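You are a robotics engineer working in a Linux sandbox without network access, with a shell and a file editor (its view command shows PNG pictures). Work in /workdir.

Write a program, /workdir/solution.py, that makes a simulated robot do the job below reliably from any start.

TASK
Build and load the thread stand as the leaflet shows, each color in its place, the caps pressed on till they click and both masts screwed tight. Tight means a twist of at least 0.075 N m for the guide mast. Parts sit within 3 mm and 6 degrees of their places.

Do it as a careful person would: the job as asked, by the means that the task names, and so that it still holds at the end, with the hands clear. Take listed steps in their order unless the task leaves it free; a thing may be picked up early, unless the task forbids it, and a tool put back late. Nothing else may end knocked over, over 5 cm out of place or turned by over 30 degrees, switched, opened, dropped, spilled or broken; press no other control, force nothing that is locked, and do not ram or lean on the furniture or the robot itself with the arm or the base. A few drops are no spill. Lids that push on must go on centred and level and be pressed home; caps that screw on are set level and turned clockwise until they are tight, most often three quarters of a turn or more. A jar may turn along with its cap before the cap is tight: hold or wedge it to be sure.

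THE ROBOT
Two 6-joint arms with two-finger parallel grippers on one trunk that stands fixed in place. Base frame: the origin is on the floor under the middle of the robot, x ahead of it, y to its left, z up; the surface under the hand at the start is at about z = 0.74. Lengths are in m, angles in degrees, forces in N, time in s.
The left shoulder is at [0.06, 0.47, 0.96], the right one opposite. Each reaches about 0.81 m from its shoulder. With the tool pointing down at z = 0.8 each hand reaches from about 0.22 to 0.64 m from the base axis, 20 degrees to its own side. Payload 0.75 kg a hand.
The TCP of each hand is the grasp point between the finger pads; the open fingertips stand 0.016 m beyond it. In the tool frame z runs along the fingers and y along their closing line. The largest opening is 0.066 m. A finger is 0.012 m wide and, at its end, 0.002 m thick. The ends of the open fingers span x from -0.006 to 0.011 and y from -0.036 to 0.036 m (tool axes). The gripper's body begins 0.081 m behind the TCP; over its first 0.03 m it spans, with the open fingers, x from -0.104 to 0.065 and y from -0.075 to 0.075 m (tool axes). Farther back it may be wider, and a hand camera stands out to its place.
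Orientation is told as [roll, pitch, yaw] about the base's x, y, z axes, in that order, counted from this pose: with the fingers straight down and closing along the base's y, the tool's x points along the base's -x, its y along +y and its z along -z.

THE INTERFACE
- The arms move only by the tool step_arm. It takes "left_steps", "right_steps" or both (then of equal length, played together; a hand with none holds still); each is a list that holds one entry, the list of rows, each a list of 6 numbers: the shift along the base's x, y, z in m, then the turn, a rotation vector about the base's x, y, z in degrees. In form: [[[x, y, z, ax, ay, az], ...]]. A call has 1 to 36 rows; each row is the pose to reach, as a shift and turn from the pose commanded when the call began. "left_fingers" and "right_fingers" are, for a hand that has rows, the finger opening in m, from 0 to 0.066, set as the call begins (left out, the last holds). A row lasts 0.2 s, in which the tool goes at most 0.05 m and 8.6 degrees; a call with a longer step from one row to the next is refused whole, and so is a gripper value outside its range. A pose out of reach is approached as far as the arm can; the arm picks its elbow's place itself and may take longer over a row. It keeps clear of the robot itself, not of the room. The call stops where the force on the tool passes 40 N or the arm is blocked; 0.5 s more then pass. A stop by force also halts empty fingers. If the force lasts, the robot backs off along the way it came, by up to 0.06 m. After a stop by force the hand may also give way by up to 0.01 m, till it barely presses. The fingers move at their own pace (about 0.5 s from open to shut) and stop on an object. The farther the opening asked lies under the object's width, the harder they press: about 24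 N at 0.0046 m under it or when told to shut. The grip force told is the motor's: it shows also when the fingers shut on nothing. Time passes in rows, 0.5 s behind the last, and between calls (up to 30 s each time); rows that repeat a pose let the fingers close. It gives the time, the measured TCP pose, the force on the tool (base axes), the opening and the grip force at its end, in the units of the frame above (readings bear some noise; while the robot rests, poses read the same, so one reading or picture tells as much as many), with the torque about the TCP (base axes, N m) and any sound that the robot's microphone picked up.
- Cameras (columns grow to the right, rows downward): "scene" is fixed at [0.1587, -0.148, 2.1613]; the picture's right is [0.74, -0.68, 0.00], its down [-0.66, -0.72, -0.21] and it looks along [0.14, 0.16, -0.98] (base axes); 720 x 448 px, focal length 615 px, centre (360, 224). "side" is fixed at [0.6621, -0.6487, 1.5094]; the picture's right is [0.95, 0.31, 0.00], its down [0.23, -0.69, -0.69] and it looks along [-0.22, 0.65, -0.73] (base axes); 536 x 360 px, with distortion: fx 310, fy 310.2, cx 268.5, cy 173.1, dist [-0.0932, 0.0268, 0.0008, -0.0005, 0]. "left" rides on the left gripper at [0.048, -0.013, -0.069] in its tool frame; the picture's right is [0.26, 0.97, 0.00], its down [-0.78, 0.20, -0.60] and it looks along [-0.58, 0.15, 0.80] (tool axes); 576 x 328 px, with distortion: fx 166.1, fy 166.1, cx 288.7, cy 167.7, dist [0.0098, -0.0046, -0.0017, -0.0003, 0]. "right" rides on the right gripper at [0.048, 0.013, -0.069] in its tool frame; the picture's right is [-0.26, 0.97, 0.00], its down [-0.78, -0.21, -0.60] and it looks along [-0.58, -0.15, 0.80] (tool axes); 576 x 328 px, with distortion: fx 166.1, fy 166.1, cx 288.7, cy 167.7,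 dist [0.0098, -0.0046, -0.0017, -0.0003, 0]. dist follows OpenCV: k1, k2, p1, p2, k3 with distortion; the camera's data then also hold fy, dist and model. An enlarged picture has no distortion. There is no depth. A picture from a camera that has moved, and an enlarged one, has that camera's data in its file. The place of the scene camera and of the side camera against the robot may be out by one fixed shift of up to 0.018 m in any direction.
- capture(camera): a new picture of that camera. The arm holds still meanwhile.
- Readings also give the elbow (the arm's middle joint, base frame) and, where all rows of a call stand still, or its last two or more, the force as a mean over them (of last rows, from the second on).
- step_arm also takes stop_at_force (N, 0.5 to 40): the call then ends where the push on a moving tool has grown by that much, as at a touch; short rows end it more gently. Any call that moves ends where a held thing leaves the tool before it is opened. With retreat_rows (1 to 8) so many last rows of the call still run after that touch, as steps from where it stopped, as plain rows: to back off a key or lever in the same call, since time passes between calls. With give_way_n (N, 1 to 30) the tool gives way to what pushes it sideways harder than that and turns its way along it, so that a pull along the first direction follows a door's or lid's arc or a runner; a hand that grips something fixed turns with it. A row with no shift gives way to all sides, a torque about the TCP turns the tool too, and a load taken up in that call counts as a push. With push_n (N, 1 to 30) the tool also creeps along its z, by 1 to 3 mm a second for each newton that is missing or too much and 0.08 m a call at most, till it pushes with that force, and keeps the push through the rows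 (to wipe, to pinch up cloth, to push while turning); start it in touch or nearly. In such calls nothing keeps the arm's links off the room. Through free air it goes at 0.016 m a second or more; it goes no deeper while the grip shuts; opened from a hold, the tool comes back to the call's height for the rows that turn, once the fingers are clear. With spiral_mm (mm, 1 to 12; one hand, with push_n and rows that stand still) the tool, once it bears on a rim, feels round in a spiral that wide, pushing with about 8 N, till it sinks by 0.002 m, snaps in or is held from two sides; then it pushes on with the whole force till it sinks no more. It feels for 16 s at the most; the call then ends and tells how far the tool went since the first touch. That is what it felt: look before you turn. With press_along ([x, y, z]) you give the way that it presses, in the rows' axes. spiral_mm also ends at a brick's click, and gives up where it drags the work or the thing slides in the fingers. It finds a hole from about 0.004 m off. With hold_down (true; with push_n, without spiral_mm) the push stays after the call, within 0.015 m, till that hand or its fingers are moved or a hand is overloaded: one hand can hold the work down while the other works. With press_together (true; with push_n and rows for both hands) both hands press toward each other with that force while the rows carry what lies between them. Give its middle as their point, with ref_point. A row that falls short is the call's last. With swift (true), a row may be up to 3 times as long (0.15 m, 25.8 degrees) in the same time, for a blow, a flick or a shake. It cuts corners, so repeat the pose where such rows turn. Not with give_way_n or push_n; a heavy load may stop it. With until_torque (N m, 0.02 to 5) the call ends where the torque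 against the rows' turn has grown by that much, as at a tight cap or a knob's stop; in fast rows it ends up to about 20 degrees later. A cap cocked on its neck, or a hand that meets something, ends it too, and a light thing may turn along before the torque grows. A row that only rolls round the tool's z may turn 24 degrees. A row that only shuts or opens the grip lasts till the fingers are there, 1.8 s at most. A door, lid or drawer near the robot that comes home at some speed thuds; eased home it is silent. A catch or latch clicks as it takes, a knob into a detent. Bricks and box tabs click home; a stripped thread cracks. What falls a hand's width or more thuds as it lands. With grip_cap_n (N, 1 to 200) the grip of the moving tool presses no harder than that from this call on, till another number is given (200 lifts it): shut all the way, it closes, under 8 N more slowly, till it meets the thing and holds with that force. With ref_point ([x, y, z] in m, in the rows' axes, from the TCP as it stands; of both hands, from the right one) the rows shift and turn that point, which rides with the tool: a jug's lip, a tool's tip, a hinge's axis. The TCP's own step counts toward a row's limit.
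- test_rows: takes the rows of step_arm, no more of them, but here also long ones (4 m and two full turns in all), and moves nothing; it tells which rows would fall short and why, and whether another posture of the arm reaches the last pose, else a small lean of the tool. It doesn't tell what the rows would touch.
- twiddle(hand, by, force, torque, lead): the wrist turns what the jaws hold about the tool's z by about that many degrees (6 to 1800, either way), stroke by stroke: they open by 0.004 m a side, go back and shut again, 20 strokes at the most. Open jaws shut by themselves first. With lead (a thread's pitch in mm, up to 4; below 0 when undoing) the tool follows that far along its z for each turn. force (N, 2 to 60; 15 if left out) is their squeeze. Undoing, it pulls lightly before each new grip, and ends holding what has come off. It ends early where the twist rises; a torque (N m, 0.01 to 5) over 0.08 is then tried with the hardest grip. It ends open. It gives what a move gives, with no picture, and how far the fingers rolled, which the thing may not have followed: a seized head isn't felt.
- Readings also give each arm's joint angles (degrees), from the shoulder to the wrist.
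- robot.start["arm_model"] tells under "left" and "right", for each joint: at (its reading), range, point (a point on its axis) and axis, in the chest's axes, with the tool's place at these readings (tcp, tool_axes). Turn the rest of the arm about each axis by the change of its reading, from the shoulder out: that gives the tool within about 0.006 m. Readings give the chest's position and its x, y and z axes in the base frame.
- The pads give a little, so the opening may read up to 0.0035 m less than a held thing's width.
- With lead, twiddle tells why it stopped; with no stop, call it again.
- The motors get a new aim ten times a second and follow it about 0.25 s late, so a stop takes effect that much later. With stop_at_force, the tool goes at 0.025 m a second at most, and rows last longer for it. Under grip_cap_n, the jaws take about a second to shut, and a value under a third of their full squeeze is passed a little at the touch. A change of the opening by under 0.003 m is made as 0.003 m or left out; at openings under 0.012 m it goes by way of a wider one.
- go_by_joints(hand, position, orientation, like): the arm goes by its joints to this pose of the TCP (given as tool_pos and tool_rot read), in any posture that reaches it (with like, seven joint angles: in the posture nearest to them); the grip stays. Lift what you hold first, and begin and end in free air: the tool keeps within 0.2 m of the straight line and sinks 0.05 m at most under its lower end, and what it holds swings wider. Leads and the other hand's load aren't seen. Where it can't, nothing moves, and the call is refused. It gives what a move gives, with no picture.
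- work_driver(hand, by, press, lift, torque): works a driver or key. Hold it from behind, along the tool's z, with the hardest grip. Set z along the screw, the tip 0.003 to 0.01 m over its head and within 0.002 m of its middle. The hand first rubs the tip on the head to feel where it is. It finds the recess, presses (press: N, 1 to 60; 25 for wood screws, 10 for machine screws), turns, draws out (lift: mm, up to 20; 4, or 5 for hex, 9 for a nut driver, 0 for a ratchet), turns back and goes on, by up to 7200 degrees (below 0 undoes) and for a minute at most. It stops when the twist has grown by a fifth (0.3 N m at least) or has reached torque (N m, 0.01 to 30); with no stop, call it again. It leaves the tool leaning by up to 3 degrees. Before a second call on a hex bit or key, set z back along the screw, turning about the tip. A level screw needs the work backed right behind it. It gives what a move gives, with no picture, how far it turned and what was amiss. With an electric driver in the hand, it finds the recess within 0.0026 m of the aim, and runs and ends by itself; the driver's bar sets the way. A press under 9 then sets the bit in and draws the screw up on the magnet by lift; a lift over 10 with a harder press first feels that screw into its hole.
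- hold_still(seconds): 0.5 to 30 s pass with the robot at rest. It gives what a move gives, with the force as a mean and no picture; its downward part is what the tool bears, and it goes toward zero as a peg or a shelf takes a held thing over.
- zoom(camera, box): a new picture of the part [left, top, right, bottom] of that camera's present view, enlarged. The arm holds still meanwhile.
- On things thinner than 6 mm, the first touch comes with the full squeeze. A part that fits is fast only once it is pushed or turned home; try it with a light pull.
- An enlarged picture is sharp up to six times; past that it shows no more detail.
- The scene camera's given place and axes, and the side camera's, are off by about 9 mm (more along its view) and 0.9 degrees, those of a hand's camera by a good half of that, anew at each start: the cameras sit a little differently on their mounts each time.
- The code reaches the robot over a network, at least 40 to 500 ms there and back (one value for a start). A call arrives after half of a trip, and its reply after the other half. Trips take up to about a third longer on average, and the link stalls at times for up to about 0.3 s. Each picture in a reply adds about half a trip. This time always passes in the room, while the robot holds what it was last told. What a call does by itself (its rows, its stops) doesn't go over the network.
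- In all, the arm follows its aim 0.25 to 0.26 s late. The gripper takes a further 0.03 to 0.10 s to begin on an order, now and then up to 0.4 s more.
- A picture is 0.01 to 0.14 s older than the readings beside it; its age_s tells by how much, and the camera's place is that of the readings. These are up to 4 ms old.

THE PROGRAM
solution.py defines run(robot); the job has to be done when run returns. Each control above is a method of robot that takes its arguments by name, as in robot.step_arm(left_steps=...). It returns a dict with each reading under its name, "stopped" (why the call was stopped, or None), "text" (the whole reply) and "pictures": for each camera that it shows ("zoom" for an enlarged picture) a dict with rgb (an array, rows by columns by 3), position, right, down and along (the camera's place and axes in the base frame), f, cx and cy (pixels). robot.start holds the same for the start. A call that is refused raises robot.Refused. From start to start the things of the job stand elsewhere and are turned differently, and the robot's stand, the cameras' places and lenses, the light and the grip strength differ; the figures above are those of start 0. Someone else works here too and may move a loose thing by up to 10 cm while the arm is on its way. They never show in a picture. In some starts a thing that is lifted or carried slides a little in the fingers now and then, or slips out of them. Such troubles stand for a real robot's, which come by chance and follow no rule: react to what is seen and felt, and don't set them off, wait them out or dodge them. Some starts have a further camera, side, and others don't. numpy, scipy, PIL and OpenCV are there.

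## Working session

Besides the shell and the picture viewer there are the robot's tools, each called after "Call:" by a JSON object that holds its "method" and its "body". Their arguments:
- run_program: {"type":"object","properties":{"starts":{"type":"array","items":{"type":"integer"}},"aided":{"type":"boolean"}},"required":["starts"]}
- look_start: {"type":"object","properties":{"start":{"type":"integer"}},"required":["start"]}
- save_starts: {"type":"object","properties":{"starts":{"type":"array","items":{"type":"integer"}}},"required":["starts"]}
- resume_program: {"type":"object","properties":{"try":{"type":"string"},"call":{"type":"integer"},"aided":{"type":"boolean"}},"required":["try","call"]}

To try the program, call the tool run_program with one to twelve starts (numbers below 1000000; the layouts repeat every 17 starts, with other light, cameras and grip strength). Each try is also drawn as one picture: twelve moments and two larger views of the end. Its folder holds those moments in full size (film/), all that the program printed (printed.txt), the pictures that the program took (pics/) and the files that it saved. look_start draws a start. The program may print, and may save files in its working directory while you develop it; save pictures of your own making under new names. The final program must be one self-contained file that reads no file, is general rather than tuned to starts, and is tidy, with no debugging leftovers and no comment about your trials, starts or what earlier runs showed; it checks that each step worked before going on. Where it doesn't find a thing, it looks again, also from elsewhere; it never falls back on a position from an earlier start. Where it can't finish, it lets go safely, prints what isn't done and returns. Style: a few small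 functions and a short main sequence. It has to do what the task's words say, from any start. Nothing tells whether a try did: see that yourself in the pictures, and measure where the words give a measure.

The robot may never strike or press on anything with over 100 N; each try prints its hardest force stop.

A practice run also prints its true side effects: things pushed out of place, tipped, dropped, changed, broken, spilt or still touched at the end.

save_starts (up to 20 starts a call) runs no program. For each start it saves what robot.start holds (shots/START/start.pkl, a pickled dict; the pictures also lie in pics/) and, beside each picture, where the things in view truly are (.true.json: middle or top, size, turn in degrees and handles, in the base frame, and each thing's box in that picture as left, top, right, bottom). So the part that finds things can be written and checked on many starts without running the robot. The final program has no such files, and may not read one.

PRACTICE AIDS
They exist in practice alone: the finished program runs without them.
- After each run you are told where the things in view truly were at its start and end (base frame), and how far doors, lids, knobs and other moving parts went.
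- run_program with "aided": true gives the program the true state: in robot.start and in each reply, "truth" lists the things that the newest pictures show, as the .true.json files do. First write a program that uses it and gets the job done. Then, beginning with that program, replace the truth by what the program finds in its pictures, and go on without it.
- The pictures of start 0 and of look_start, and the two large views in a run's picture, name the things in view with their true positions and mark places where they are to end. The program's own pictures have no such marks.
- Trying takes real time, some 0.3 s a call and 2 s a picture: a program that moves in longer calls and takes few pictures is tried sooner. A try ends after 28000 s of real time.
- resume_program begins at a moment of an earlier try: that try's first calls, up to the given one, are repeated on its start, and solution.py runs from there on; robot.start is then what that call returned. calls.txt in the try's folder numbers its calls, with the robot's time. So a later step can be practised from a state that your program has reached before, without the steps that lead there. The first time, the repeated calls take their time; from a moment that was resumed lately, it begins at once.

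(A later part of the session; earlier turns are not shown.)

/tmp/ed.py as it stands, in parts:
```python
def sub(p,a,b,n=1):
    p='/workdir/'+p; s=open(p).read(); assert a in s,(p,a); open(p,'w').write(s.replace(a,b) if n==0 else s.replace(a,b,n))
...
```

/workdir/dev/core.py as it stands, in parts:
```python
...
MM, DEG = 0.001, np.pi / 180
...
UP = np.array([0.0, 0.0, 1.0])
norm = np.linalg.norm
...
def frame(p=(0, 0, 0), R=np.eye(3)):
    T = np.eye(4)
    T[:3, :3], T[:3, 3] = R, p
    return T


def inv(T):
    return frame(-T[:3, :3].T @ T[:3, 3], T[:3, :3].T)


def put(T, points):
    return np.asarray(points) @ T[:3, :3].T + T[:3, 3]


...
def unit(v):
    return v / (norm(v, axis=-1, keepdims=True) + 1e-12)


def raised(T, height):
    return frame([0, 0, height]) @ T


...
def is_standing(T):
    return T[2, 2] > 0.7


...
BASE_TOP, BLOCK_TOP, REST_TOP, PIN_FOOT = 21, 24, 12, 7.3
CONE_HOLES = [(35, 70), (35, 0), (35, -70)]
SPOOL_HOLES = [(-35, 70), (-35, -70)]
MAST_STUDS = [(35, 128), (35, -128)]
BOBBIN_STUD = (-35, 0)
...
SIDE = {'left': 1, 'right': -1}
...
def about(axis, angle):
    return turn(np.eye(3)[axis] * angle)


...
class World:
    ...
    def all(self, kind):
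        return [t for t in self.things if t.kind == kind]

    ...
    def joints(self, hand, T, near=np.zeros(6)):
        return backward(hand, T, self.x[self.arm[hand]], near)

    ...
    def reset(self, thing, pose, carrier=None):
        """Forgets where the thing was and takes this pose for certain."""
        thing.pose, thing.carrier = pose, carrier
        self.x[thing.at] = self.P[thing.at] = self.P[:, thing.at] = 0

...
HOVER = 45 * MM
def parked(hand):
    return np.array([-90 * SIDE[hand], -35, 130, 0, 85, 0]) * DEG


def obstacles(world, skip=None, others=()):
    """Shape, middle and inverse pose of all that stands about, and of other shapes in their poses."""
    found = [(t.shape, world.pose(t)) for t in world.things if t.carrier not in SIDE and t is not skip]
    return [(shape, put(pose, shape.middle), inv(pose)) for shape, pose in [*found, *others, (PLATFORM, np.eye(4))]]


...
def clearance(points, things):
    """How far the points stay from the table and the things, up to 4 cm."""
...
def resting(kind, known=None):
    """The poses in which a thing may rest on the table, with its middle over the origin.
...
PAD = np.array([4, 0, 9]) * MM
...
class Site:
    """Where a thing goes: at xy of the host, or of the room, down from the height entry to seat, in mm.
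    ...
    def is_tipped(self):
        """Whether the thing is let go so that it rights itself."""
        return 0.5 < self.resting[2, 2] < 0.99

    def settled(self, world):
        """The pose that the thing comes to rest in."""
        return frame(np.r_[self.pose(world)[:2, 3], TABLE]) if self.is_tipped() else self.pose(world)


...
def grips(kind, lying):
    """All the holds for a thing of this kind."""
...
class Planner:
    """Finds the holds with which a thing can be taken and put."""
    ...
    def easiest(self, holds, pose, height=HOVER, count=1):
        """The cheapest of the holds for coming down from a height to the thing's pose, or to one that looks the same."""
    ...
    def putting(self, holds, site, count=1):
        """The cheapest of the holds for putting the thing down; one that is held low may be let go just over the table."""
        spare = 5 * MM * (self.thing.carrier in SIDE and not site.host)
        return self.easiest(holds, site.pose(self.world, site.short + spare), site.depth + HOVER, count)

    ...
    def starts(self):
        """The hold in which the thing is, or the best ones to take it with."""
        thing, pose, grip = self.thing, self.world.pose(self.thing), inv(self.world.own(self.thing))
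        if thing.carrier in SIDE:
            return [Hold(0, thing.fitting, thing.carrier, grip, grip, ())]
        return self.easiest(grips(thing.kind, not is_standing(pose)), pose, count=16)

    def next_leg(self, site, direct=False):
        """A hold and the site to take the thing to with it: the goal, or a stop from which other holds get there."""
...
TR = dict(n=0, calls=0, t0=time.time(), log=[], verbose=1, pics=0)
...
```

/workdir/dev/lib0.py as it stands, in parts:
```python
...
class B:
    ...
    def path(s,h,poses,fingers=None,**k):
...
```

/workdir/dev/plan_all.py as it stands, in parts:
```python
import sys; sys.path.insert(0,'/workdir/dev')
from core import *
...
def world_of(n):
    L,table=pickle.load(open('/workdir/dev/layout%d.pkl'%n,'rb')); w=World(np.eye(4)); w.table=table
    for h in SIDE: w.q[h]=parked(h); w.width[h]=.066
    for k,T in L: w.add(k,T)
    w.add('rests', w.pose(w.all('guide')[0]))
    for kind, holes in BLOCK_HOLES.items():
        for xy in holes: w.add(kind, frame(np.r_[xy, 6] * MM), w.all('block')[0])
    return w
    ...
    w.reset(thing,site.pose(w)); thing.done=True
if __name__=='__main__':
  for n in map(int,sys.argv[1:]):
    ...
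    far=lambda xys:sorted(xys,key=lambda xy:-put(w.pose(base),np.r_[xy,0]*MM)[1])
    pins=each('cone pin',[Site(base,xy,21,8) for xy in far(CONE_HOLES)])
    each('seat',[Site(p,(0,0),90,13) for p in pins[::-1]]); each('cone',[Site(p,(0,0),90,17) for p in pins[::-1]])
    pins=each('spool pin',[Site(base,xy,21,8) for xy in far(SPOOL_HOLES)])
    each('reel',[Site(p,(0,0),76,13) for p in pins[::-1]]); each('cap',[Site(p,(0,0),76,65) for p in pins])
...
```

```bash
cd /workdir; cat src/50_world.py; cat src/68_look.py
```

```text
# ---------------------------------------------------------------- the estimate of arms, cameras and things

SUNK = TABLE - 14 * MM    # a fit that reaches lower than this is wrong


def spread(flat, height, tilt, yaw=0.01):
    """Standard deviations of a pose, from mm and degrees."""
    return np.r_[np.array([flat, flat, height]) * MM, np.array([tilt, tilt, yaw]) * DEG]


def covariance(deviations, axes):
    """That of a pose whose deviations are told in the frame axes."""
    R = axes[:3, :3]
    A = np.block([[R, np.cross(axes[:3, 3], R.T).T], [0 * R, R]]) * deviations
    return A @ A.T


def has_fallen(kind, pose):
    return kind != 'mast' and not is_standing(pose)


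class Thing:
    """Its pose is kept in the frame of its carrier: a hand's name, another thing, or None for the room."""

    def __init__(self, kind, pose, at, carrier):
        self.kind, self.shape, self.pose, self.at, self.carrier = kind, SHAPES[kind], pose, at, carrier
        self.colour, self.done = None, False
        self.home, self.fitting = None, 0   # the pose and carrier that it was taken from, and its hold's cost at the goal
        self.failures = []                  # tool poses at which something went wrong with it

    def __str__(self):
        return f'{self.colour} {self.kind}' if self.colour else self.kind


class World:
    """An extended Kalman filter."""

    def __init__(self, scene_pose):
        self.x, self.P = np.zeros(0), np.zeros((0, 0))
        self.arm = {hand: self.extend(ARM_SPREAD) for hand in SIDE}
        self.scene, self.scene_pose = self.extend(spread(12, 16, 0.9, 0.9)), scene_pose
        self.q, self.width, self.mount, self.things = {}, {}, {}, []
        self.table = self.backdrop = None   # points of the table, and how it looked, as first seen from above

    def extend(self, deviations):
        at = np.arange(len(deviations)) + len(self.x)
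        self.x, self.P = np.pad(self.x, (0, len(at))), np.pad(self.P, (0, len(at)))
        self.P[at, at] = deviations ** 2
        return at

    def add(self, kind, pose=np.eye(4), carrier=None):
        self.things.append(Thing(kind, pose, self.extend(np.zeros(6)), carrier))
        return self.things[-1]

    def all(self, kind):
        return [t for t in self.things if t.kind == kind]

    def table_points(self):
        return put(self.camera('scene'), self.table)

    def tool(self, hand, x=None):
        return forward(hand, self.q[hand], (self.x if x is None else x)[self.arm[hand]])

    def camera(self, name, x=None):
        x = self.x if x is None else x
        if name == 'scene':
            return self.scene_pose @ twist(x[self.scene])
        return self.tool(name, x) @ self.mount[name] @ twist(x[self.arm[name]][SEAT])

    def own(self, thing, x=None):
        return thing.pose @ twist((self.x if x is None else x)[thing.at])

    def pose(self, item, x=None):
        if isinstance(item, Thing):
            return self.pose(item.carrier, x) @ self.own(item, x)
        return self.tool(item, x) if item else np.eye(4)

    def columns(self, *items):
        """The entries of the state that these things and cameras depend on."""
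        return set().union(*[{*i.at, *self.columns(i.carrier)} if isinstance(i, Thing) else self.arm.get(i, self.scene)
                             for i in items if i])

    def joints(self, hand, T, near=np.zeros(6)):
        return backward(hand, T, self.x[self.arm[hand]], near)

    def moved(self, hand, q):
        """Takes new joint readings; the passing joint errors fade as the arm moves."""
        keep = np.exp(-abs(q - self.q.get(hand, q)).max() / (25 * DEG))
        at = self.arm[hand][DRIFT]
        self.x[at] *= keep
        self.P[at] *= keep
        self.P[:, at] *= keep
        self.P[at, at] += (1 - keep ** 2) * DRIFT_SPREAD ** 2
        self.q[hand] = q

    def doubt(self, thing, deviations, point=None, axes=np.eye(4)):
        """A covariance of the thing's pose, told along the axes and about a point: its origin, if none is given.

        The spin of a round thing is left out, as nothing tells it.
        """
        pose, kept = self.pose(thing), np.diag([1] * 5 + [thing.kind not in ROUND])
        return kept @ covariance(deviations, inv(pose) @ frame(pose[:3, 3] if point is None else point, axes[:3, :3])) @ kept

    def loosen(self, thing, doubt):
        self.P[np.ix_(thing.at, thing.at)] += doubt

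    def reset(self, thing, pose, carrier=None):
        """Forgets where the thing was and takes this pose for certain."""
        thing.pose, thing.carrier = pose, carrier
        self.x[thing.at] = self.P[thing.at] = self.P[:, thing.at] = 0

    def lose(self, thing):
        """Sinks a thing whose place isn't known under the floor, where it is in nobody's way."""
        self.reset(thing, raised(self.pose(thing), -9))

    def is_lost(self, thing):
        return self.pose(thing)[2, 3] < 0

    def is_lying(self, thing):
        return not is_standing(self.pose(thing))

    def lost(self, kind):
        return [t for t in self.all(kind) if not t.carrier and self.is_lost(t)]

    def hand_over(self, thing, carrier, move=np.eye(4)):
        """Gives the thing to a carrier, where it is or after a move in its own frame."""
        pose_of = lambda x: inv(self.pose(carrier, x)) @ self.pose(thing, x) @ move
        pose, F = pose_of(self.x), np.eye(len(self.x))
        F[thing.at] = jacobian(lambda x: untwist(inv(pose) @ pose_of(x)), self.x, self.columns(thing, carrier))[1]
        self.P = F @ self.P @ F.T
        thing.pose, thing.carrier, self.x[thing.at] = pose, carrier, 0

    def update(self, measure, columns, H, h):
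        """Takes a measurement of measure(x) in information form: matrix H and vector h."""
        x = self.x
        for _ in range(2):
            value, G = jacobian(measure, x, columns)
            K = self.P @ G.T @ np.linalg.inv(np.eye(len(H)) + H @ G @ self.P @ G.T)
            x = self.x + K @ (h - H @ (value + G @ (self.x - x)))
        P = self.P - K @ H @ G @ self.P
        self.x, self.P = x, (P + P.T) / 2

    def insist(self, measure, items, deviations):
        """Takes the knowledge that measure(x) is about zero."""
        self.update(measure, self.columns(*items), np.diag(np.asarray(deviations) ** -2.0), np.zeros(len(deviations)))

    def keep_above_table(self, thing):
        """Takes the knowledge that no end of a thing reaches into the table."""
        for _ in range(3):
            lowest = thing.shape.points[(thing.shape.points @ self.pose(thing)[2, :3]).argmin()]
            height = lambda x: put(self.pose(thing, x), lowest)[2:] - TABLE
            if height(self.x) < -1 * MM:
                self.insist(height, [thing], [0.5 * MM])

    def hand_shape(self, hand):
        return hand_shape(round(self.width[hand], 3))

    def hiders(self, camera, *sought):
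        """All that may stand between the camera and what is sought."""
        back = inv(self.camera(camera))
        found = [(t.shape, back @ self.pose(t), 0.5 * MM) for t in self.things if t not in sought]
        for hand in SIDE:
            shape = finger_shape(round(self.width[hand] + 4 * MM, 3)) if hand == camera else self.hand_shape(hand)
            found.append((shape, back @ self.tool(hand), 1.5 * MM))
        return found

    def expect(self, camera, item, shape, move=np.eye(4)):
        """The item's pose in the camera's frame, its deviation as the state changes, and the covariance of that.

        Last comes the covariance that no fit gets under.
        """
        C = inv(self.camera(camera)) @ self.pose(item) @ move
        deviation = lambda x: untwist(inv(self.camera(camera, x) @ C) @ self.pose(item, x) @ move)
        G = jacobian(deviation, self.x, self.columns(camera, item))[1]
        ray = put(inv(C), [0, 0, 0]) - shape.middle
        floor = np.diag(spread(0.08, 0.08, 0.1, 0.1) ** 2)
        floor[:3, :3] += np.outer(ray, ray) * 0.003 ** 2
        return C, deviation, G @ self.P @ G.T + floor, floor

    def observe(self, view, shape, item, hiders, least, doubt=0, near=None):
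        """Fits the shape of a thing or hand in the view and takes the fit in, if at least this share of it fits.

        The search covers the covariance near, or else the estimate's own and a doubt whether the thing has moved.
        """
        C, deviation, S, floor = self.expect(view.camera, item, shape)
        search = S + doubt if near is None else near + floor
        x, H, share, _ = fit(view, shape, C, search, hiders)
        pull, soften = np.linalg.solve(search, x), np.linalg.inv(np.eye(6) + H @ floor)
        H, h = soften @ H, soften @ (H @ x + pull)
        moved = evidence(S + doubt, H, h) - evidence(S, H, h)
        trace('see', view, shape, C, x, hiders, share, np.sqrt(x @ pull), item, moved)  # DEV
        fitted = self.camera(view.camera) @ C @ twist(x)
        sunk = isinstance(item, Thing) and has_fallen(item.kind, fitted) and put(fitted, shape.points)[:, 2].min() < SUNK
        if share < least or x @ pull > 36 or sunk:
            return False
        if moved > 4:
            self.loosen(item, doubt)
        self.update(deviation, self.columns(view.camera, item), H, h)
        return True

    def see(self, view, thing, least, doubt=0, near=None):
        return self.observe(view, thing.shape, thing, self.hiders(view.camera, thing), least, doubt, near)

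    def rethink(self, view, thing, moves, doubt, margin):
        """Moves the thing by one of the moves, in its own frame, if it then fits better by this margin."""
        hiders, C = self.hiders(view.camera, thing), inv(self.camera(view.camera)) @ self.pose(thing)
        moves = [np.eye(4)] + sorted(moves, key=lambda move: -glance(view, thing.shape, C @ move, hiders))[:5]
        fits = [fit(view, thing.shape, C @ move, self.expect(view.camera, thing, thing.shape, move)[2] + doubt, hiders)
                for move in moves]
        best = max(range(len(fits)), key=lambda i: fits[i].merit)
        trace('rethink', thing, moves[best], fits[0], fits[best])  # DEV
        if fits[best].share > 0.4 and fits[best].merit > margin * fits[0].merit:
            self.hand_over(thing, thing.carrier, moves[best])
            self.loosen(thing, doubt)

    def is_hidden(self, view, thing):
        C = inv(self.camera(view.camera)) @ self.pose(thing)
        shown, whole = [len(view.outline(thing.shape, C, hiders)[0]) for hiders in (self.hiders(view.camera, thing), ())]
        return shown < max(25, whole / 2)


def evidence(S, H, h):
    """The log of how well the covariance S accounts for a measurement in information form."""
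    return (h @ np.linalg.solve(np.linalg.inv(S) + H, h) - np.linalg.slogdet(np.eye(6) + H @ S)[1]) / 2


@lru_cache(None)
def finger_shape(width):
    return Shape(*fingers(width))


@lru_cache(None)
def hand_shape(width):
    return Shape(*PALM, *fingers(width))



# ---------------------------------------------------------------- looking

HUES = {'cone': {'red': (0.8, 0.6), 'yellow': (0, 1), 'blue': (0.2, -1)}, 'reel': {'green': (-0.6, 0.8), 'pink': (0.9, 0.4)}}


def points_of(world, *things):
    return np.vstack([put(world.pose(t), t.shape.points) for t in things])


def swung(world, thing, angle, shift=0.0):
    """The doubt whether a held thing has swung or shifted between the pads."""
    tool = world.tool(thing.carrier)
    return world.doubt(thing, np.array([shift, 0, shift, 0, angle, 0]), put(tool, PAD), tool)


def slips(world, thing):
    """How a thing may have moved unseen: a little in a hand or in its place, or else along the table."""
    if thing.carrier in SIDE:
        return world.doubt(thing, spread(0.1, 1.5, 0)) + swung(world, thing, 1 * DEG, 0.7 * MM)
    if thing.carrier:
        return world.doubt(thing, spread(0.5, 0.3 if thing.done else 2, 1.5))
    may_lean = world.is_lying(thing) and thing.kind not in SHINY
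    deviations = spread(4, 2, 4, 4) if may_lean else spread(4, 0.2, 0.1, 1.5)
    return world.doubt(thing, deviations, put(world.pose(thing), thing.shape.middle))


def slides(world, thing, swing):
    """The moves that a held thing may have made: down between the fingers, and by up to swing round their closing line.

    One that was pushed round may also have gone up; a mast may always have swung, by its weight.
    """
    pose, pad = world.pose(thing), world.tool(thing.carrier) @ frame(PAD)
    down = (pad[:3, 1] * pad[2, 1] - UP) * MM
    most = 60 if thing.kind == 'mast' else swing
    return [inv(pose) @ pad @ frame(R=about(1, angle * DEG)) @ inv(pad) @ frame(down * drop) @ pose
            for drop in np.arange(-12 if swing else 0, 29, 2) for angle in np.arange(-most, most + 1, 3)]


def turn_round(world, view, thing):
    """Settles which way round a thing lies that looks much the same both ways."""
    middle = frame(put(world.pose(thing), thing.shape.middle))
    move = inv(world.pose(thing)) @ middle @ frame(R=about(2, np.pi)) @ inv(middle) @ world.pose(thing)
    world.rethink(view, thing, [move], 4 * slips(world, thing), 1.1)


def find(world, view, thing, still=False, swing=0):
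    """Whether the thing shows where it should, or where it may have slipped to; None if too much of it is hidden."""
    least = 0.35 if thing.kind in SHINY or thing.carrier in SIDE else 0.52
    if thing.carrier in SIDE and view.camera in SIDE:
        world.rethink(view, thing, slides(world, thing, swing), slips(world, thing), 1.25)
    sizes = [0] if still else [1] if thing.carrier else [1, 2.5]
    if any(world.see(view, thing, least, size ** 2 * slips(world, thing)) for size in sizes):
        if thing.kind in GRIPS and not thing.carrier:
            world.keep_above_table(thing)
        return True
    return None if world.is_hidden(view, thing) else False


def look(rig, camera, things, points=None, margin=12 * MM, still=None, swing=0):
    """Takes a picture of the things, or of these points, and tells for each thing whether it was found."""
    view = rig.picture(camera, points_of(rig.world, *things) if points is None else points, margin)
    return [find(rig.world, view, thing, thing is still, swing) for thing in things]


def overlook(rig, hand, point, swing=0.0):
    """Brings the hand's camera to where it has the point before it, if it can from the side swing."""
    world, body = rig.world, hand_shape(OPEN).points
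    for share, tilt, height in product((1, 0.5, 0), (25, 35, 10, 45, 55, -5), (0.14, 0.2, 0.26)):
        R = leaning(bearing(hand, point) + share * swing, tilt * DEG)
        T = frame(point + R[:, 2] * height / R[2, 2], R)
        q = world.joints(hand, T)
        if joint_room(q) > 4 * DEG and clearance(arm_points(world, hand, q, body), obstacles(world)) > 0.03:
            return reach(rig, hand, T, 0, OPEN)
    raise Failed(f'the {hand} camera finds no place to look from')


def free_hand(world, point):
    """The empty hand that is nearest to the point."""
    return min(SIDE.keys() - {t.carrier for t in world.things}, key=lambda hand: norm(SHOULDER[hand] - point))


def visit(rig, thing):
    """Looks at a thing from nearby, from other sides if need be; gives the view in which it was found, if any."""
    world = rig.world
    point = put(world.pose(thing), thing.shape.middle) - thing.shape.half.min() * UP
    hand = free_hand(world, point)
    for swing in (0, 50, -50):
        overlook(rig, hand, point, swing * DEG)
        view = rig.picture(hand, points_of(world, thing), 25 * MM)
        if not thing.carrier and all(t.carrier is not thing for t in world.things):
            turn_round(world, view, thing)
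        if find(world, view, thing):
            return view


def survey(rig, leniency=0.0):
    """Sees from above which things have left their places, and seeks them and all other lost things."""
    world = rig.world
    for hand in SIDE:
        park(rig, hand)
    view = mosaic(rig, 'scene')
    for thing in world.things:
        if not thing.carrier and thing.kind not in ('rests', 'leaflet') and not world.is_lost(thing):
            if find(world, view.around(put(inv(world.camera('scene')), points_of(world, thing))), thing) is False:
                world.lose(thing)
    sweep(world, view, leniency)


def search(rig, thing):
    """Seeks a lost thing with the hands' cameras: where it last was, then all over the table. Last, a faint sign will do."""
    world = rig.world
    for spot in [thing.pose[:2, 3], *product((0.4, 0.6), (-0.35, -0.1, 0.1, 0.35))]:
        point = np.r_[spot, TABLE + 0.06]
        if world.is_lost(thing):
            with suppress(Failed):
                overlook(rig, free_hand(world, point), point)
                sweep(world, mosaic(rig, free_hand(world, point)))
    if world.is_lost(thing):
        survey(rig, 0.15)
    if world.is_lost(thing):
        raise Failed(f'the {thing} was not found')


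def is_double(world, thing):
    """Whether another thing of its kind is taken to be in the same place."""
    return any(t is not thing and norm((world.pose(t) - world.pose(thing))[:3, 3]) < 12 * MM for t in world.all(thing.kind))


def locate(rig, thing):
    """Gives a view of the thing from nearby. If it doesn't show where it should, it is sought from above, then closely."""
    for attempt in range(4):
        search(rig, thing)
        view = visit(rig, thing)
        if view and not is_double(rig.world, thing):
            return view
        rig.world.lose(thing)
        if attempt == 0:
            survey(rig)
    raise Failed(f'the {thing} was not found')


def calibrate(rig, hand):
    """Learns the errors of an arm and its camera from views of its fingers and of the base."""
    world, tips_seen, views = rig.world, False, 0
    base = world.all('base')[0]
    for swing in (0, 50, -45, 20, -20, 60):
        overlook(rig, hand, put(world.pose(base), base.shape.middle) + [0, 0.05 * SIDE[hand], 0], SIDE[hand] * swing * DEG)
        if not tips_seen:
            tips = finger_edges(world.width[hand])
            tips_seen = world.observe(rig.picture(hand, put(world.tool(hand), tips.points), 12 * MM), tips, hand, (), 0.6)
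        if look(rig, hand, [base], margin=40 * MM)[0]:
            views += 1
        else:
            locate(rig, base)
        if tips_seen and views >= 3:
            return
    raise Failed(f'the {hand} camera does not find its fingers or the base')


def hue_of(rig, thing):
    """The colour of the thread on the side of a cone or reel."""
    world, view = rig.world, locate(rig, thing)
    C = inv(world.camera(view.camera)) @ world.pose(thing)
    side = thing.shape.points[abs(thing.shape.points[:, 2] - 25 * MM) < 15 * MM]
    uv = view.pixels(put(C, side[~thing.shape.hides(inv(C)[:3, 3], side, -1 * MM)]))
    return np.median(view.hue()[tuple(uv[view.shows(uv)].astype(int).T[::-1])], 0)


def tell_colours(rig, kind):
    """Looks at the loose cones or reels; those that were taken for one another change places in the estimate."""
    things = [t for t in rig.world.all(kind) if not t.carrier]
    hues = [unit(hue_of(rig, thing)) for thing in things]
    trace('hue', kind, np.array(hues).ravel())  # DEV
    owners = max(permutations(things), key=lambda order: sum(hue @ HUES[kind][t.colour] for hue, t in zip(hues, order)))
    for owner, place in zip(owners, [(t.pose, t.at) for t in things]):
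        owner.pose, owner.at = place
```

```bash
cd /workdir; cat > dev/plan_fall.py <<'E'
"Runs the planner alone on fallen things: plan_fall.py 208 | plan_fall.py KIND FIRST COUNT"
import sys; sys.path.insert(0,'/workdir/dev')
from plan_all import *
def staged(n,kind):
    "The layout with all built that comes before the last thing of this kind."
    w=world_of(n); base=w.all('base')[0]; pins,spools=w.all('cone pin'),w.all('spool pin')
    steps=[(p,Site(base,xy,BASE_TOP,PIN_FOOT)) for p,xy in zip(pins,CONE_HOLES)]
    steps+=[(t,Site(p,(0,0),90,BASE_TOP-PIN_FOOT)) for t,p in zip(w.all('seat'),pins)]
    steps+=[(t,Site(p,(0,0),90,17.5)) for t,p in zip(w.all('cone'),pins)]
    steps+=[(p,Site(base,xy,BASE_TOP,PIN_FOOT)) for p,xy in zip(spools,SPOOL_HOLES)]
    steps+=[(t,Site(p,(0,0),76,BASE_TOP-PIN_FOOT)) for t,p in zip(w.all('reel'),spools)]
    steps+=[(t,Site(p,(0,0),76,65,3)) for t,p in zip(w.all('cap'),spools)]
    steps+=[(w.all('bobbin')[0],Site(base,BOBBIN_STUD,39.5,BASE_TOP,8))]
    steps+=[(t,Site(base,xy,35,BASE_TOP,5)) for t,xy in zip(w.all('mast'),MAST_STUDS)]
    for t,s in steps:
        if t is w.all(kind)[-1]: return w,t,s
        w.reset(t,inv(w.pose(s.host))@s.pose(w),s.host); t.done=True
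def tilt_of(grip):
    return np.arctan2(-grip[2,0]*np.sign(1),-grip[2,2])/DEG
def play(w,t,site,rng,noise=1,rounds=20):
    out=[]
    for n in range(rounds):
        try: hold,goal=Planner(w,t).next_leg(site)
        except Failed: return 'FAIL',out+['held' if t.carrier in SIDE else 'starts %d'%TR['why']]
        what='goal' if goal is site else 'tip' if goal.is_tipped() else 'stand' if is_standing(goal.resting) else 'lie'
        out.append('%s%s%.0f@%.0f:%s%.0f'%('h' if t.carrier in SIDE else '',hold.hand[0].upper(),tilt_of(hold.grip),put(hold.grip,PAD)[2]/MM,what,hold.cost))
        if t.carrier in SIDE:
            if goal is site: return 'ok',out
            pose=goal.settled(w) if goal.is_tipped() else raised(hold.tools[-1]@inv(hold.grip),0)
            w.reset(t,frame(np.r_[rng.normal(0,1.5*MM,2)*noise,0])@pose,goal.host and None); w.q[hold.hand]=parked(hold.hand)
        else:
            w.q[hold.hand]=w.joints(hold.hand,raised(hold.tools[0],35*MM))
            jolt=frame(PAD)@frame(rng.normal(0,1,3)*[1,0,1]*MM*noise,about(1,rng.normal(0,2.5)*DEG*noise))@frame(-PAD)
            w.reset(t,jolt@inv(hold.grip),hold.hand); t.fitting=hold.fitting
    return 'LOOP',out
def fallen(n,kind,rng):
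    w,t,site=staged(n,kind); a,b=w.pose(t)[:2,3],site.pose(w)[:2,3]; ways=resting(kind,True)[1:]
    while True:
        xy=a+(b-a)*rng.uniform(0,.8)+rng.normal(0,.04,2); pose=frame([*xy,0])@ways[rng.integers(len(ways))]
        pts=put(pose,t.shape.points)
        if xy[0]>.29 and clearance(pts+4*MM*UP,obstacles(w,t))>1*MM: w.reset(t,pose); return w,t,site
if __name__=='__main__':
    if sys.argv[1]=='208':
        for seed in range(3):
            w,t,site=staged(4,'cone'); rng=np.random.default_rng(seed)
            way=min(resting('cone',True)[1:],key=lambda T:norm(unit(T[:2,2])-unit(np.array([-.8,.55]))))
            w.reset(t,frame([.348,.112,0])@way); print(*play(w,t,site,rng,seed,8))
    else:
        kind=sys.argv[1]
        for seed in range(int(sys.argv[2]),int(sys.argv[2])+int(sys.argv[3])):
            rng=np.random.default_rng(seed); t0=time.time(); w,t,site=fallen(seed%17,kind,rng); p=w.pose(t)
            r,out=play(w,t,site,rng,1,10); print(kind,seed,r,np.round(p[:2,3],2),'%.0fs'%(time.time()-t0),*out,flush=True)
E
time python dev/plan_fall.py 208
```

```text
LOOP ['L-75@28:lie2', 'hL-75@28:lie1', 'R-75@28:lie1', 'hR-75@28:lie0', 'R-75@28:lie1', 'hR-75@28:lie0', 'R-75@28:lie1', 'hR-75@28:lie0']
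LOOP ['L-75@28:lie2', 'hL-78@28:lie1', 'R-75@28:lie1', 'hR-74@29:lie0', 'R-75@28:lie1', 'hR-74@29:lie0', 'R-75@28:lie1', 'hR-76@29:lie0']
LOOP ['L-75@28:lie2', 'hL-87@28:lie1', 'R-75@28:lie1', 'hR-78@29:lie0', 'R-75@28:lie1', 'hR-75@29:lie0', 'R-75@28:lie1', 'hR-74@28:lie0']
real	1m8.608s
user	1m12.633s
sys	0m0.137s
```

```bash
cd /workdir; cat > /tmp/p208.py <<'E'
import sys; sys.path.insert(0,'/workdir/dev')
from plan_fall import *
from collections import Counter
w,t,site=staged(4,'cone')
way=min(resting('cone',True)[1:],key=lambda T:norm(unit(T[:2,2])-unit(np.array([-.8,.55]))))
w.reset(t,frame([.348,.112,0])@way)
d=lambda h:'%s%.0f@%.0f:%.1f'%(h.hand[0].upper(),tilt_of(h.grip),put(h.grip,PAD)[2]/MM,h.cost)
print('grips',Counter(round(tilt_of(h.grip)) for h in grips('cone',True)))
for k in ('reel','seat','bobbin','cap','cone pin','spool pin','mast'): print(k,Counter(round(tilt_of(h.grip)) for h in grips(k,True)))
P=Planner(w,t); st=P.starts(); print('starts',*map(d,st))
al=P.easiest(grips('cone',True),w.pose(t),count=200); print('all',len(al),*map(d,al))
ends=P.ends(site); print('ends',*map(d,ends))
stops=list(islice(P.stops(site,False),150)); print(len(stops))
for s in stops[:150:10]:
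    print(np.round(s.pose(w)[:2,3],2),'onward',*map(d,P.easiest(ends,s.settled(w),HOVER)),'put16',*map(d,P.putting(st,s)),'putall',*map(d,P.putting(al,s)), 'any',*map(d,P.putting(grips('cone',True),s,4)))
E
time python /tmp/p208.py
```

```text
grips Counter({-75: 48, 65: 48, 75: 48, 90: 48, 105: 48, 120: 48, 130: 48, 138: 48, -60: 42, -52: 42, -45: 42})
reel Counter({-75: 48, -60: 48, -52: 48, -45: 48, 65: 48, 75: 48, 90: 48, 105: 48, 120: 48, 130: 48, 138: 48})
seat Counter({-52: 36, -45: 36, -60: 36, 65: 36, 75: 36, -75: 24, 90: 24, 105: 12})
bobbin Counter({-75: 48, -60: 48, -52: 48, -45: 48, 65: 48, 75: 48, 90: 48, 105: 48, 120: 48, 130: 48, 138: 48})
cap Counter({-165: 2, -150: 2, -135: 2, -120: 2, -105: 2, -90: 2, -75: 2, -60: 2, -45: 2, -30: 2, -15: 2, 0: 2, 15: 2, 30: 2, 45: 2, 60: 2, 75: 2, 90: 2, 105: 2, 120: 2, 135: 2, 150: 2, 165: 2, 180: 2})
cone pin Counter({-75: 72, -60: 72, -52: 72, -45: 72, 65: 72, 75: 72, 90: 72, 105: 72, 120: 72, 130: 72, 138: 72})
spool pin Counter({-75: 72, -60: 72, -52: 72, -45: 72, 65: 72, 75: 72, 90: 72, 105: 72, 120: 72, 130: 72, 138: 72})
mast Counter({-75: 48, -60: 48, -52: 48, -45: 48, 65: 48, 75: 48, 90: 48, 105: 48, 120: 48, 130: 48, 138: 24})
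starts L-45@28:0.4 L-75@28:0.5 L-52@28:0.7 L-45@39:0.9 L-75@18:0.9 L-75@39:1.0 L-52@39:1.1 L-60@28:1.3 L-52@49:1.4 L-75@49:1.5 L-45@49:1.5 L-45@30:1.6 L-75@29:1.6 L-60@39:1.7 L-52@30:1.9 L-45@20:2.0
all 200 L-45@28:0.4 L-75@28:0.5 L-52@28:0.7 L-45@39:0.9 L-75@18:0.9 L-75@39:1.0 L-52@39:1.1 L-60@28:1.3 L-52@49:1.4 L-75@49:1.5 L-45@49:1.5 L-45@30:1.6 L-75@29:1.6 L-60@39:1.7 L-52@30:1.9 L-45@20:2.0 L-45@41:2.0 L-60@49:2.0 L-75@18:2.0 L105@28:2.1 L-75@39:2.1 L-52@41:2.2 L90@18:2.3 L-52@20:2.4 L-60@30:2.4 L105@39:2.5 R105@28:2.5 L-75@50:2.6 L-52@51:2.6 L90@28:2.6 L-45@51:2.6 L105@18:2.7 L-60@40:2.8 L105@49:2.8 R105@18:2.9 L75@18:3.0 L75@28:3.0 L-60@19:3.0 L-60@51:3.2 L120@39:3.2 L105@27:3.2 L120@49:3.2 L90@18:3.4 R105@27:3.6 L105@38:3.6 L105@17:3.8 L90@28:3.8 R120@39:3.9 R105@17:3.9 L105@48:4.0 L75@18:4.0 R105@38:4.1 L75@29:4.2 L120@37:4.3 L120@47:4.3 R120@37:4.7 R-75@18:5.0 R120@26:5.1 R-75@29:5.2 L90@39:5.2 R120@47:5.3 R-75@18:5.6 R-75@39:5.7 R-75@28:5.8 L130@49:5.9 L-45@28:6.6 L-75@28:6.7 L-52@28:6.8 L-75@28:6.8 R120@28:6.9 L65@19:6.9 L90@39:6.9 L-45@28:6.9 L120@26:7.0 L-45@39:7.0 L-52@28:7.0 L120@28:7.1 L-75@18:7.2 L-75@18:7.2 L-52@39:7.2 L-75@39:7.2 L-75@39:7.3 L-60@28:7.3 L-60@28:7.3 L-45@39:7.4 L-52@39:7.4 L-45@49:7.5 R120@16:7.5 L105@28:7.5 L-52@49:7.6 L-45@30:7.7 L-60@39:7.7 L75@28:7.7 L-60@39:7.7 L-75@49:7.7 L-75@49:7.8 L-52@49:7.8 L90@49:7.8 L-75@29:7.9 L105@39:7.9 L-45@49:7.9 L90@28:7.9 L-52@30:7.9 L-75@29:7.9 R105@28:8.0 L-45@30:8.1 R120@28:8.1 L-60@49:8.1 L-45@41:8.2 L-52@30:8.2 L-60@49:8.2 L105@18:8.2 L75@18:8.2 L75@39:8.2 L-45@20:8.2 L-75@18:8.3 L105@49:8.3 L-75@18:8.3 L-75@39:8.3 R130@28:8.3 L-52@41:8.4 L90@39:8.4 L-60@30:8.4 L-75@39:8.4 L65@28:8.4 L105@28:8.4 L-60@30:8.5 R105@39:8.5 L-45@20:8.5 L90@18:8.5 L-52@20:8.5 R105@39:8.5 R105@18:8.5 R120@39:8.5 R120@18:8.5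 L90@18:8.5 L-45@41:8.5 L120@49:8.6 R130@39:8.6 L-52@41:8.6 L-45@51:8.6 L-52@20:8.6 L105@27:8.6 L120@39:8.7 R90@28:8.7 L75@49:8.7 L-52@51:8.8 L75@29:8.8 L-60@40:8.8 L90@49:8.9 L-75@50:8.9 L-75@50:8.9 L-60@40:8.9 L105@39:8.9 L-60@19:8.9 L65@18:8.9 R120@49:8.9 L-60@19:9.0 L65@39:9.0 L-52@51:9.0 R130@49:9.0 L90@28:9.0 L105@38:9.0 R-75@18:9.0 R105@49:9.1 R120@26:9.1 R105@27:9.1 L-45@51:9.1 R90@18:9.2 L120@28:9.2 L-60@51:9.2 L-60@51:9.3 L105@17:9.3 L75@39:9.3 L75@18:9.3 R90@39:9.3 L105@49:9.3 R-75@39:9.4 R130@26:9.4 L105@48:9.4 R120@37:9.5 R105@38:9.5 R120@16:9.5 R105@17:9.5 L90@39:9.5 L130@49:9.5 L65@29:9.5 L65@49:9.5 R130@36:9.6 L90@18:9.6 L90@18:9.6 L120@28:9.6 L105@27:9.6 L120@39:9.7 R-75@39:9.7 R90@28:9.7 L120@49:9.7 L105@18:9.7 R138@49:9.7 L120@47:9.7
ends L25@37:0.3 L15@37:0.5 R35@37:0.6 L35@37:0.6 R25@37:0.8 L8@37:0.8 L57@37:0.9 L50@37:0.9
87
[0.35 0.  ] onward L25@37:0.5 put16 putall L-45@51:3.7 any L65@28:0.3 R65@28:0.3 R65@39:0.6 L65@39:0.6
[ 0.31 -0.04] onward L25@37:0.5 put16 putall L-45@51:3.6 any R65@28:0.3 R65@39:0.7 R75@39:1.1 L65@39:1.1
[ 0.35 -0.12] onward L25@37:0.8 put16 putall L-45@51:4.9 any R65@28:0.3 L65@28:0.5 R65@39:0.6 L65@39:0.8
[0.35 0.28] onward L15@37:1.0 put16 putall L-45@51:3.2 any L65@28:0.6 L65@39:0.9 L75@39:1.3 L65@49:1.3
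[0.55 0.32] onward L25@37:0.7 put16 putall L-45@51:3.5 any L65@28:0.3 L65@39:0.6 L75@39:1.0 L65@49:1.0
[0.31 0.36] onward L8@37:1.1 put16 putall L-45@51:3.2 any L65@28:0.8 L65@39:1.1 L75@39:1.5 L65@49:1.6
[0.47 0.44] onward L15@37:0.8 put16 putall L-45@51:3.3 any L65@28:0.4 L65@39:0.7 L65@49:1.1 L75@39:1.1
[0.35 0.48] onward L8@37:1.1 put16 putall L-45@51:3.2 any L65@28:0.8 L65@39:1.1 L75@39:1.5 L65@49:1.6
[ 0.55 -0.44] onward R25@37:1.2 put16 putall any R65@28:0.3 R65@39:0.6 R65@49:1.0 R75@39:1.0
real	0m5.989s
user	0m8.049s
sys	0m0.148s
```

```bash
cd /workdir; export OMP_NUM_THREADS=1 OPENBLAS_NUM_THREADS=1; sed -i 's/r,out=play(w,t,site,rng,1,10)/r,out=play(w,t,site,rng,1,8)/' dev/plan_fall.py
( for k in cone seat bobbin "cone pin"; do timeout 50 python dev/plan_fall.py "$k" 0 10; done > /tmp/b1.txt 2>&1 ) &
( for k in reel cap "spool pin" mast; do timeout 50 python dev/plan_fall.py "$k" 0 10; done > /tmp/b2.txt 2>&1 ) & wait; cat /tmp/b1.txt /tmp/b2.txt
```

```text
cone 0 ok [0.35 0.35] 2s L65@28:stand1 hL64@27:stand0 L35@37:goal1 hL36@36:goal1
cone 1 ok [0.58 0.04] 2s L65@28:stand3 hL64@28:stand1 R15@37:goal1 hR15@37:goal1
cone 2 ok [0.45 0.29] 7s L138@28:lie2 hL139@28:lie1 R75@39:stand2 hR77@38:stand1 R25@37:goal1 hR30@38:goal0
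cone 3 ok [0.31 0.12] 9s L-75@49:lie3 hL-78@49:lie0 R-75@28:lie1 hR-75@28:lie0 R65@39:stand2 hR70@38:stand1 R25@37:goal0 hR27@37:goal0
cone 4 ok [0.45 0.18] 2s L65@28:stand2 hL65@26:stand0 L25@37:goal1 hL26@37:goal0
cone 5 ok [0.51 0.18] 2s L75@39:stand2 hL76@38:stand1 R15@37:goal1 hR13@36:goal1
cone 6 FAIL [0.66 0.1 ] 1s starts 0
cone 7 ok [0.44 0.25] 2s L75@39:stand2 hL75@38:stand0 R25@37:goal1 hR28@36:goal0
cone 8 ok [ 0.31 -0.19] 5s R75@39:stand2 hR77@36:lie1 R65@28:stand1 hR69@29:stand0 R15@37:goal1 hR14@36:goal1
cone 9 ok [0.48 0.29] 2s L75@39:stand2 hL78@39:stand1 R25@37:goal1 hR31@35:goal1
seat 0 ok [0.31 0.08] 3s R-60@13:tip2 hR-61@12:tip1 R25@21:goal1 hR26@21:goal1
seat 1 ok [ 0.37 -0.12] 5s R105@22:tip2 hR104@22:tip0 R15@21:goal1 hR18@22:goal1
seat 2 ok [0.43 0.36] 6s L105@22:tip3 hL106@22:tip2 R25@21:goal1 hR27@20:goal1
seat 3 ok [0.35 0.21] 7s L90@18:tip3 hL89@17:tip2 R15@21:goal1 hR13@21:goal1
seat 4 ok [ 0.32 -0.13] 4s L-75@18:tip4 hL-71@18:tip1 L15@21:goal1 hL14@19:goal1
seat 5 ok [0.4  0.12] 4s R-75@18:tip3 hR-74@19:tip1 R15@21:goal1 hR15@20:goal1
seat 6 ok [0.56 0.04] 5s L90@18:tip7 hL93@16:tip1 R15@21:goal1 hR12@21:goal1
seat 7 ok [0.58 0.14] 4s L90@18:tip15 hL93@17:tip2 R25@21:goal1 hR23@21:goal1
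seat 8 ok [0.4  0.09] 3s R-75@18:tip2 hR-71@18:tip1 R15@21:goal1 hR16@20:goal1
seat 9 FAIL [0.61 0.38] 1s starts 0
cone pin 0 ok [ 0.43 -0.31] 4s R105@21:lie5 hR104@20:lie1 R65@37:stand3 hR66@37:stand1 R35@54:goal0 hR36@53:goal0
cone pin 1 FAIL [ 0.57 -0.34] 1s starts 0
cone pin 2 ok [ 0.57 -0.11] 2s R75@65:stand6 hR75@63:stand0 R35@54:goal0 hR37@54:goal0
cone pin 3 ok [ 0.44 -0.44] 1s R65@39:stand3 hR66@40:stand0 R25@54:goal0 hR26@53:goal0
cone pin 4 ok [ 0.55 -0.19] 2s R65@39:stand4 hR65@39:stand1 L25@54:goal0 hL27@55:goal0
cone pin 5 ok [ 0.57 -0.23] 2s R90@63:stand6 hR90@61:stand1 R15@54:goal1 hR12@55:goal0
cone pin 6 ok [ 0.53 -0.43] 2s R90@63:stand3 hR93@62:stand1 R25@54:goal0 hR22@54:goal0
cone pin 7 ok [ 0.63 -0.05] 1s R-52@69:stand6 hR-50@68:stand1 R25@54:goal0 hR24@55:goal0
cone pin 8 ok [ 0.59 -0.3 ] 2s R65@26:stand5 hR63@27:stand0 R15@54:goal1 hR16@54:goal0
cone pin 9 FAIL [ 0.57 -0.41] 14s R-75@25:lie5 hR-79@26:lie1 starts 16
reel 0 ok [0.47 0.27] 2s L65@28:stand2 hL67@28:stand0 L25@36:goal1 hL24@34:goal0
reel 1 LOOP [0.38 0.01] 22s R-75@20:lie2 hR-75@20:lie0 R-75@20:lie1 hR-75@20:lie0 R-75@20:lie1 hR-72@20:lie0 R-75@20:lie1 hR-74@22:lie0
reel 2 LOOP [0.3  0.15] 20s L-75@20:lie2 hL-73@18:lie0 L-75@20:lie1 hL-77@19:lie0 L-75@20:lie1 hL-77@19:lie0 L-75@20:lie1 hL-73@19:lie0
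cap 0 ok [ 0.6 -0.2] 45s R135@2:lie2 hR134@1:lie0 L105@1:tip2 hL106@2:tip1 L25@12:goal1 hL26@11:goal0
spool pin 0 LOOP [ 0.42 -0.11] 7s R90@30:lie3 hR87@30:lie1 R90@30:lie3 hR90@30:lie1 R90@30:lie3 hR88@31:lie1 L65@32:stand3 hL65@32:stand0
spool pin 1 ok [ 0.43 -0.31] 2s R65@33:stand3 hR64@33:stand0 R15@48:goal1 hR18@49:goal0
spool pin 2 ok [ 0.36 -0.21] 5s R90@30:lie2 hR89@32:lie1 R75@43:stand6 hR73@43:stand2 R25@48:goal0 hR25@47:goal0
spool pin 3 ok [ 0.36 -0.33] 2s R75@43:stand4 hR74@43:stand0 R25@48:goal1 hR23@48:goal0
spool pin 4 ok [ 0.55 -0.11] 7s R120@39:lie5 hR118@39:lie1 L65@32:stand3 hL63@33:stand1 L25@48:goal1 hL27@47:goal1
spool pin 5 ok [ 0.38 -0.34] 5s R90@19:lie4 hR87@19:lie0 R75@43:stand2 hR74@42:stand0 R15@48:goal1 hR15@47:goal0
spool pin 6 ok [ 0.36 -0.39] 4s R90@19:lie5 hR91@19:lie0 R65@32:stand4 hR64@33:stand2 R15@48:goal1 hR20@47:goal1
spool pin 7 ok [ 0.45 -0.16] 3s R65@57:stand6 hR66@58:stand0 R25@48:goal0 hR22@48:goal0
spool pin 8 ok [ 0.37 -0.42] 4s R90@30:lie2 hR92@28:lie0 R65@32:stand2 hR69@33:stand0 R15@48:goal1 hR14@47:goal0
spool pin 9 FAIL [ 0.41 -0.23] 1s starts 0
mast 0 ok [ 0.39 -0.14] 1s R75@70:stand1 hR72@70:stand0 R25@105:goal0 hR25@106:goal0
mast 1 ok [ 0.74 -0.32] 1s R-52@96:stand2 hR-52@95:stand0 R25@105:goal0 hR25@105:goal0
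mast 2 ok [ 0.47 -0.34] 1s R75@70:stand1 hR77@71:stand0 R25@105:goal0 hR23@105:goal0
mast 3 ok [ 0.43 -0.51] 1s R65@70:stand1 hR64@68:stand0 R25@105:goal0 hR23@105:goal0
mast 4 ok [ 0.26 -0.32] 1s R75@70:stand1 hR71@71:stand0 L25@105:goal0 hL23@105:goal0
mast 5 ok [0.33 0.07] 1s R90@70:stand2 hR91@69:stand1 R25@105:goal0 hR25@104:goal0
mast 6 ok [ 0.33 -0.49] 1s R65@70:stand1 hR66@70:stand0 R25@105:goal0 hR24@106:goal0
mast 7 ok [ 0.61 -0.2 ] 1s R65@122:stand2 hR66@123:stand0 R25@105:goal0 hR22@105:goal0
mast 8 ok [ 0.31 -0.66] 1s R75@70:stand1 hR77@67:stand0 R25@105:goal0 hR29@106:goal0
mast 9 ok [ 0.59 -0.34] 1s R90@70:stand3 hR85@70:stand1 R25@105:goal0 hR23@106:goal0
```

```bash
cd /workdir; export OMP_NUM_THREADS=1 OPENBLAS_NUM_THREADS=1; cp dev/core.py /tmp/core_056.py; cp -r src /tmp/src_056; python - <<'E'
exec(open('/tmp/ed.py').read())
f='src/70_plan.py'
import inspect
try: sub(f,'XXXX_NOPE','')
except BaseException as e: print(repr(e))
print(open('/tmp/ed.py').read())
E
```

```text
AssertionError(('/workdir/src/70_plan.py', 'XXXX_NOPE'))
def sub(p,a,b,n=1):
    p='/workdir/'+p; s=open(p).read(); assert a in s,(p,a); open(p,'w').write(s.replace(a,b) if n==0 else s.replace(a,b,n))
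def cut(p,a,b,new):
    p='/workdir/'+p; s=open(p).read(); i=s.index(a); j=s.index(b,i) if b else len(s); open(p,'w').write(s[:i]+new+s[j:])
```

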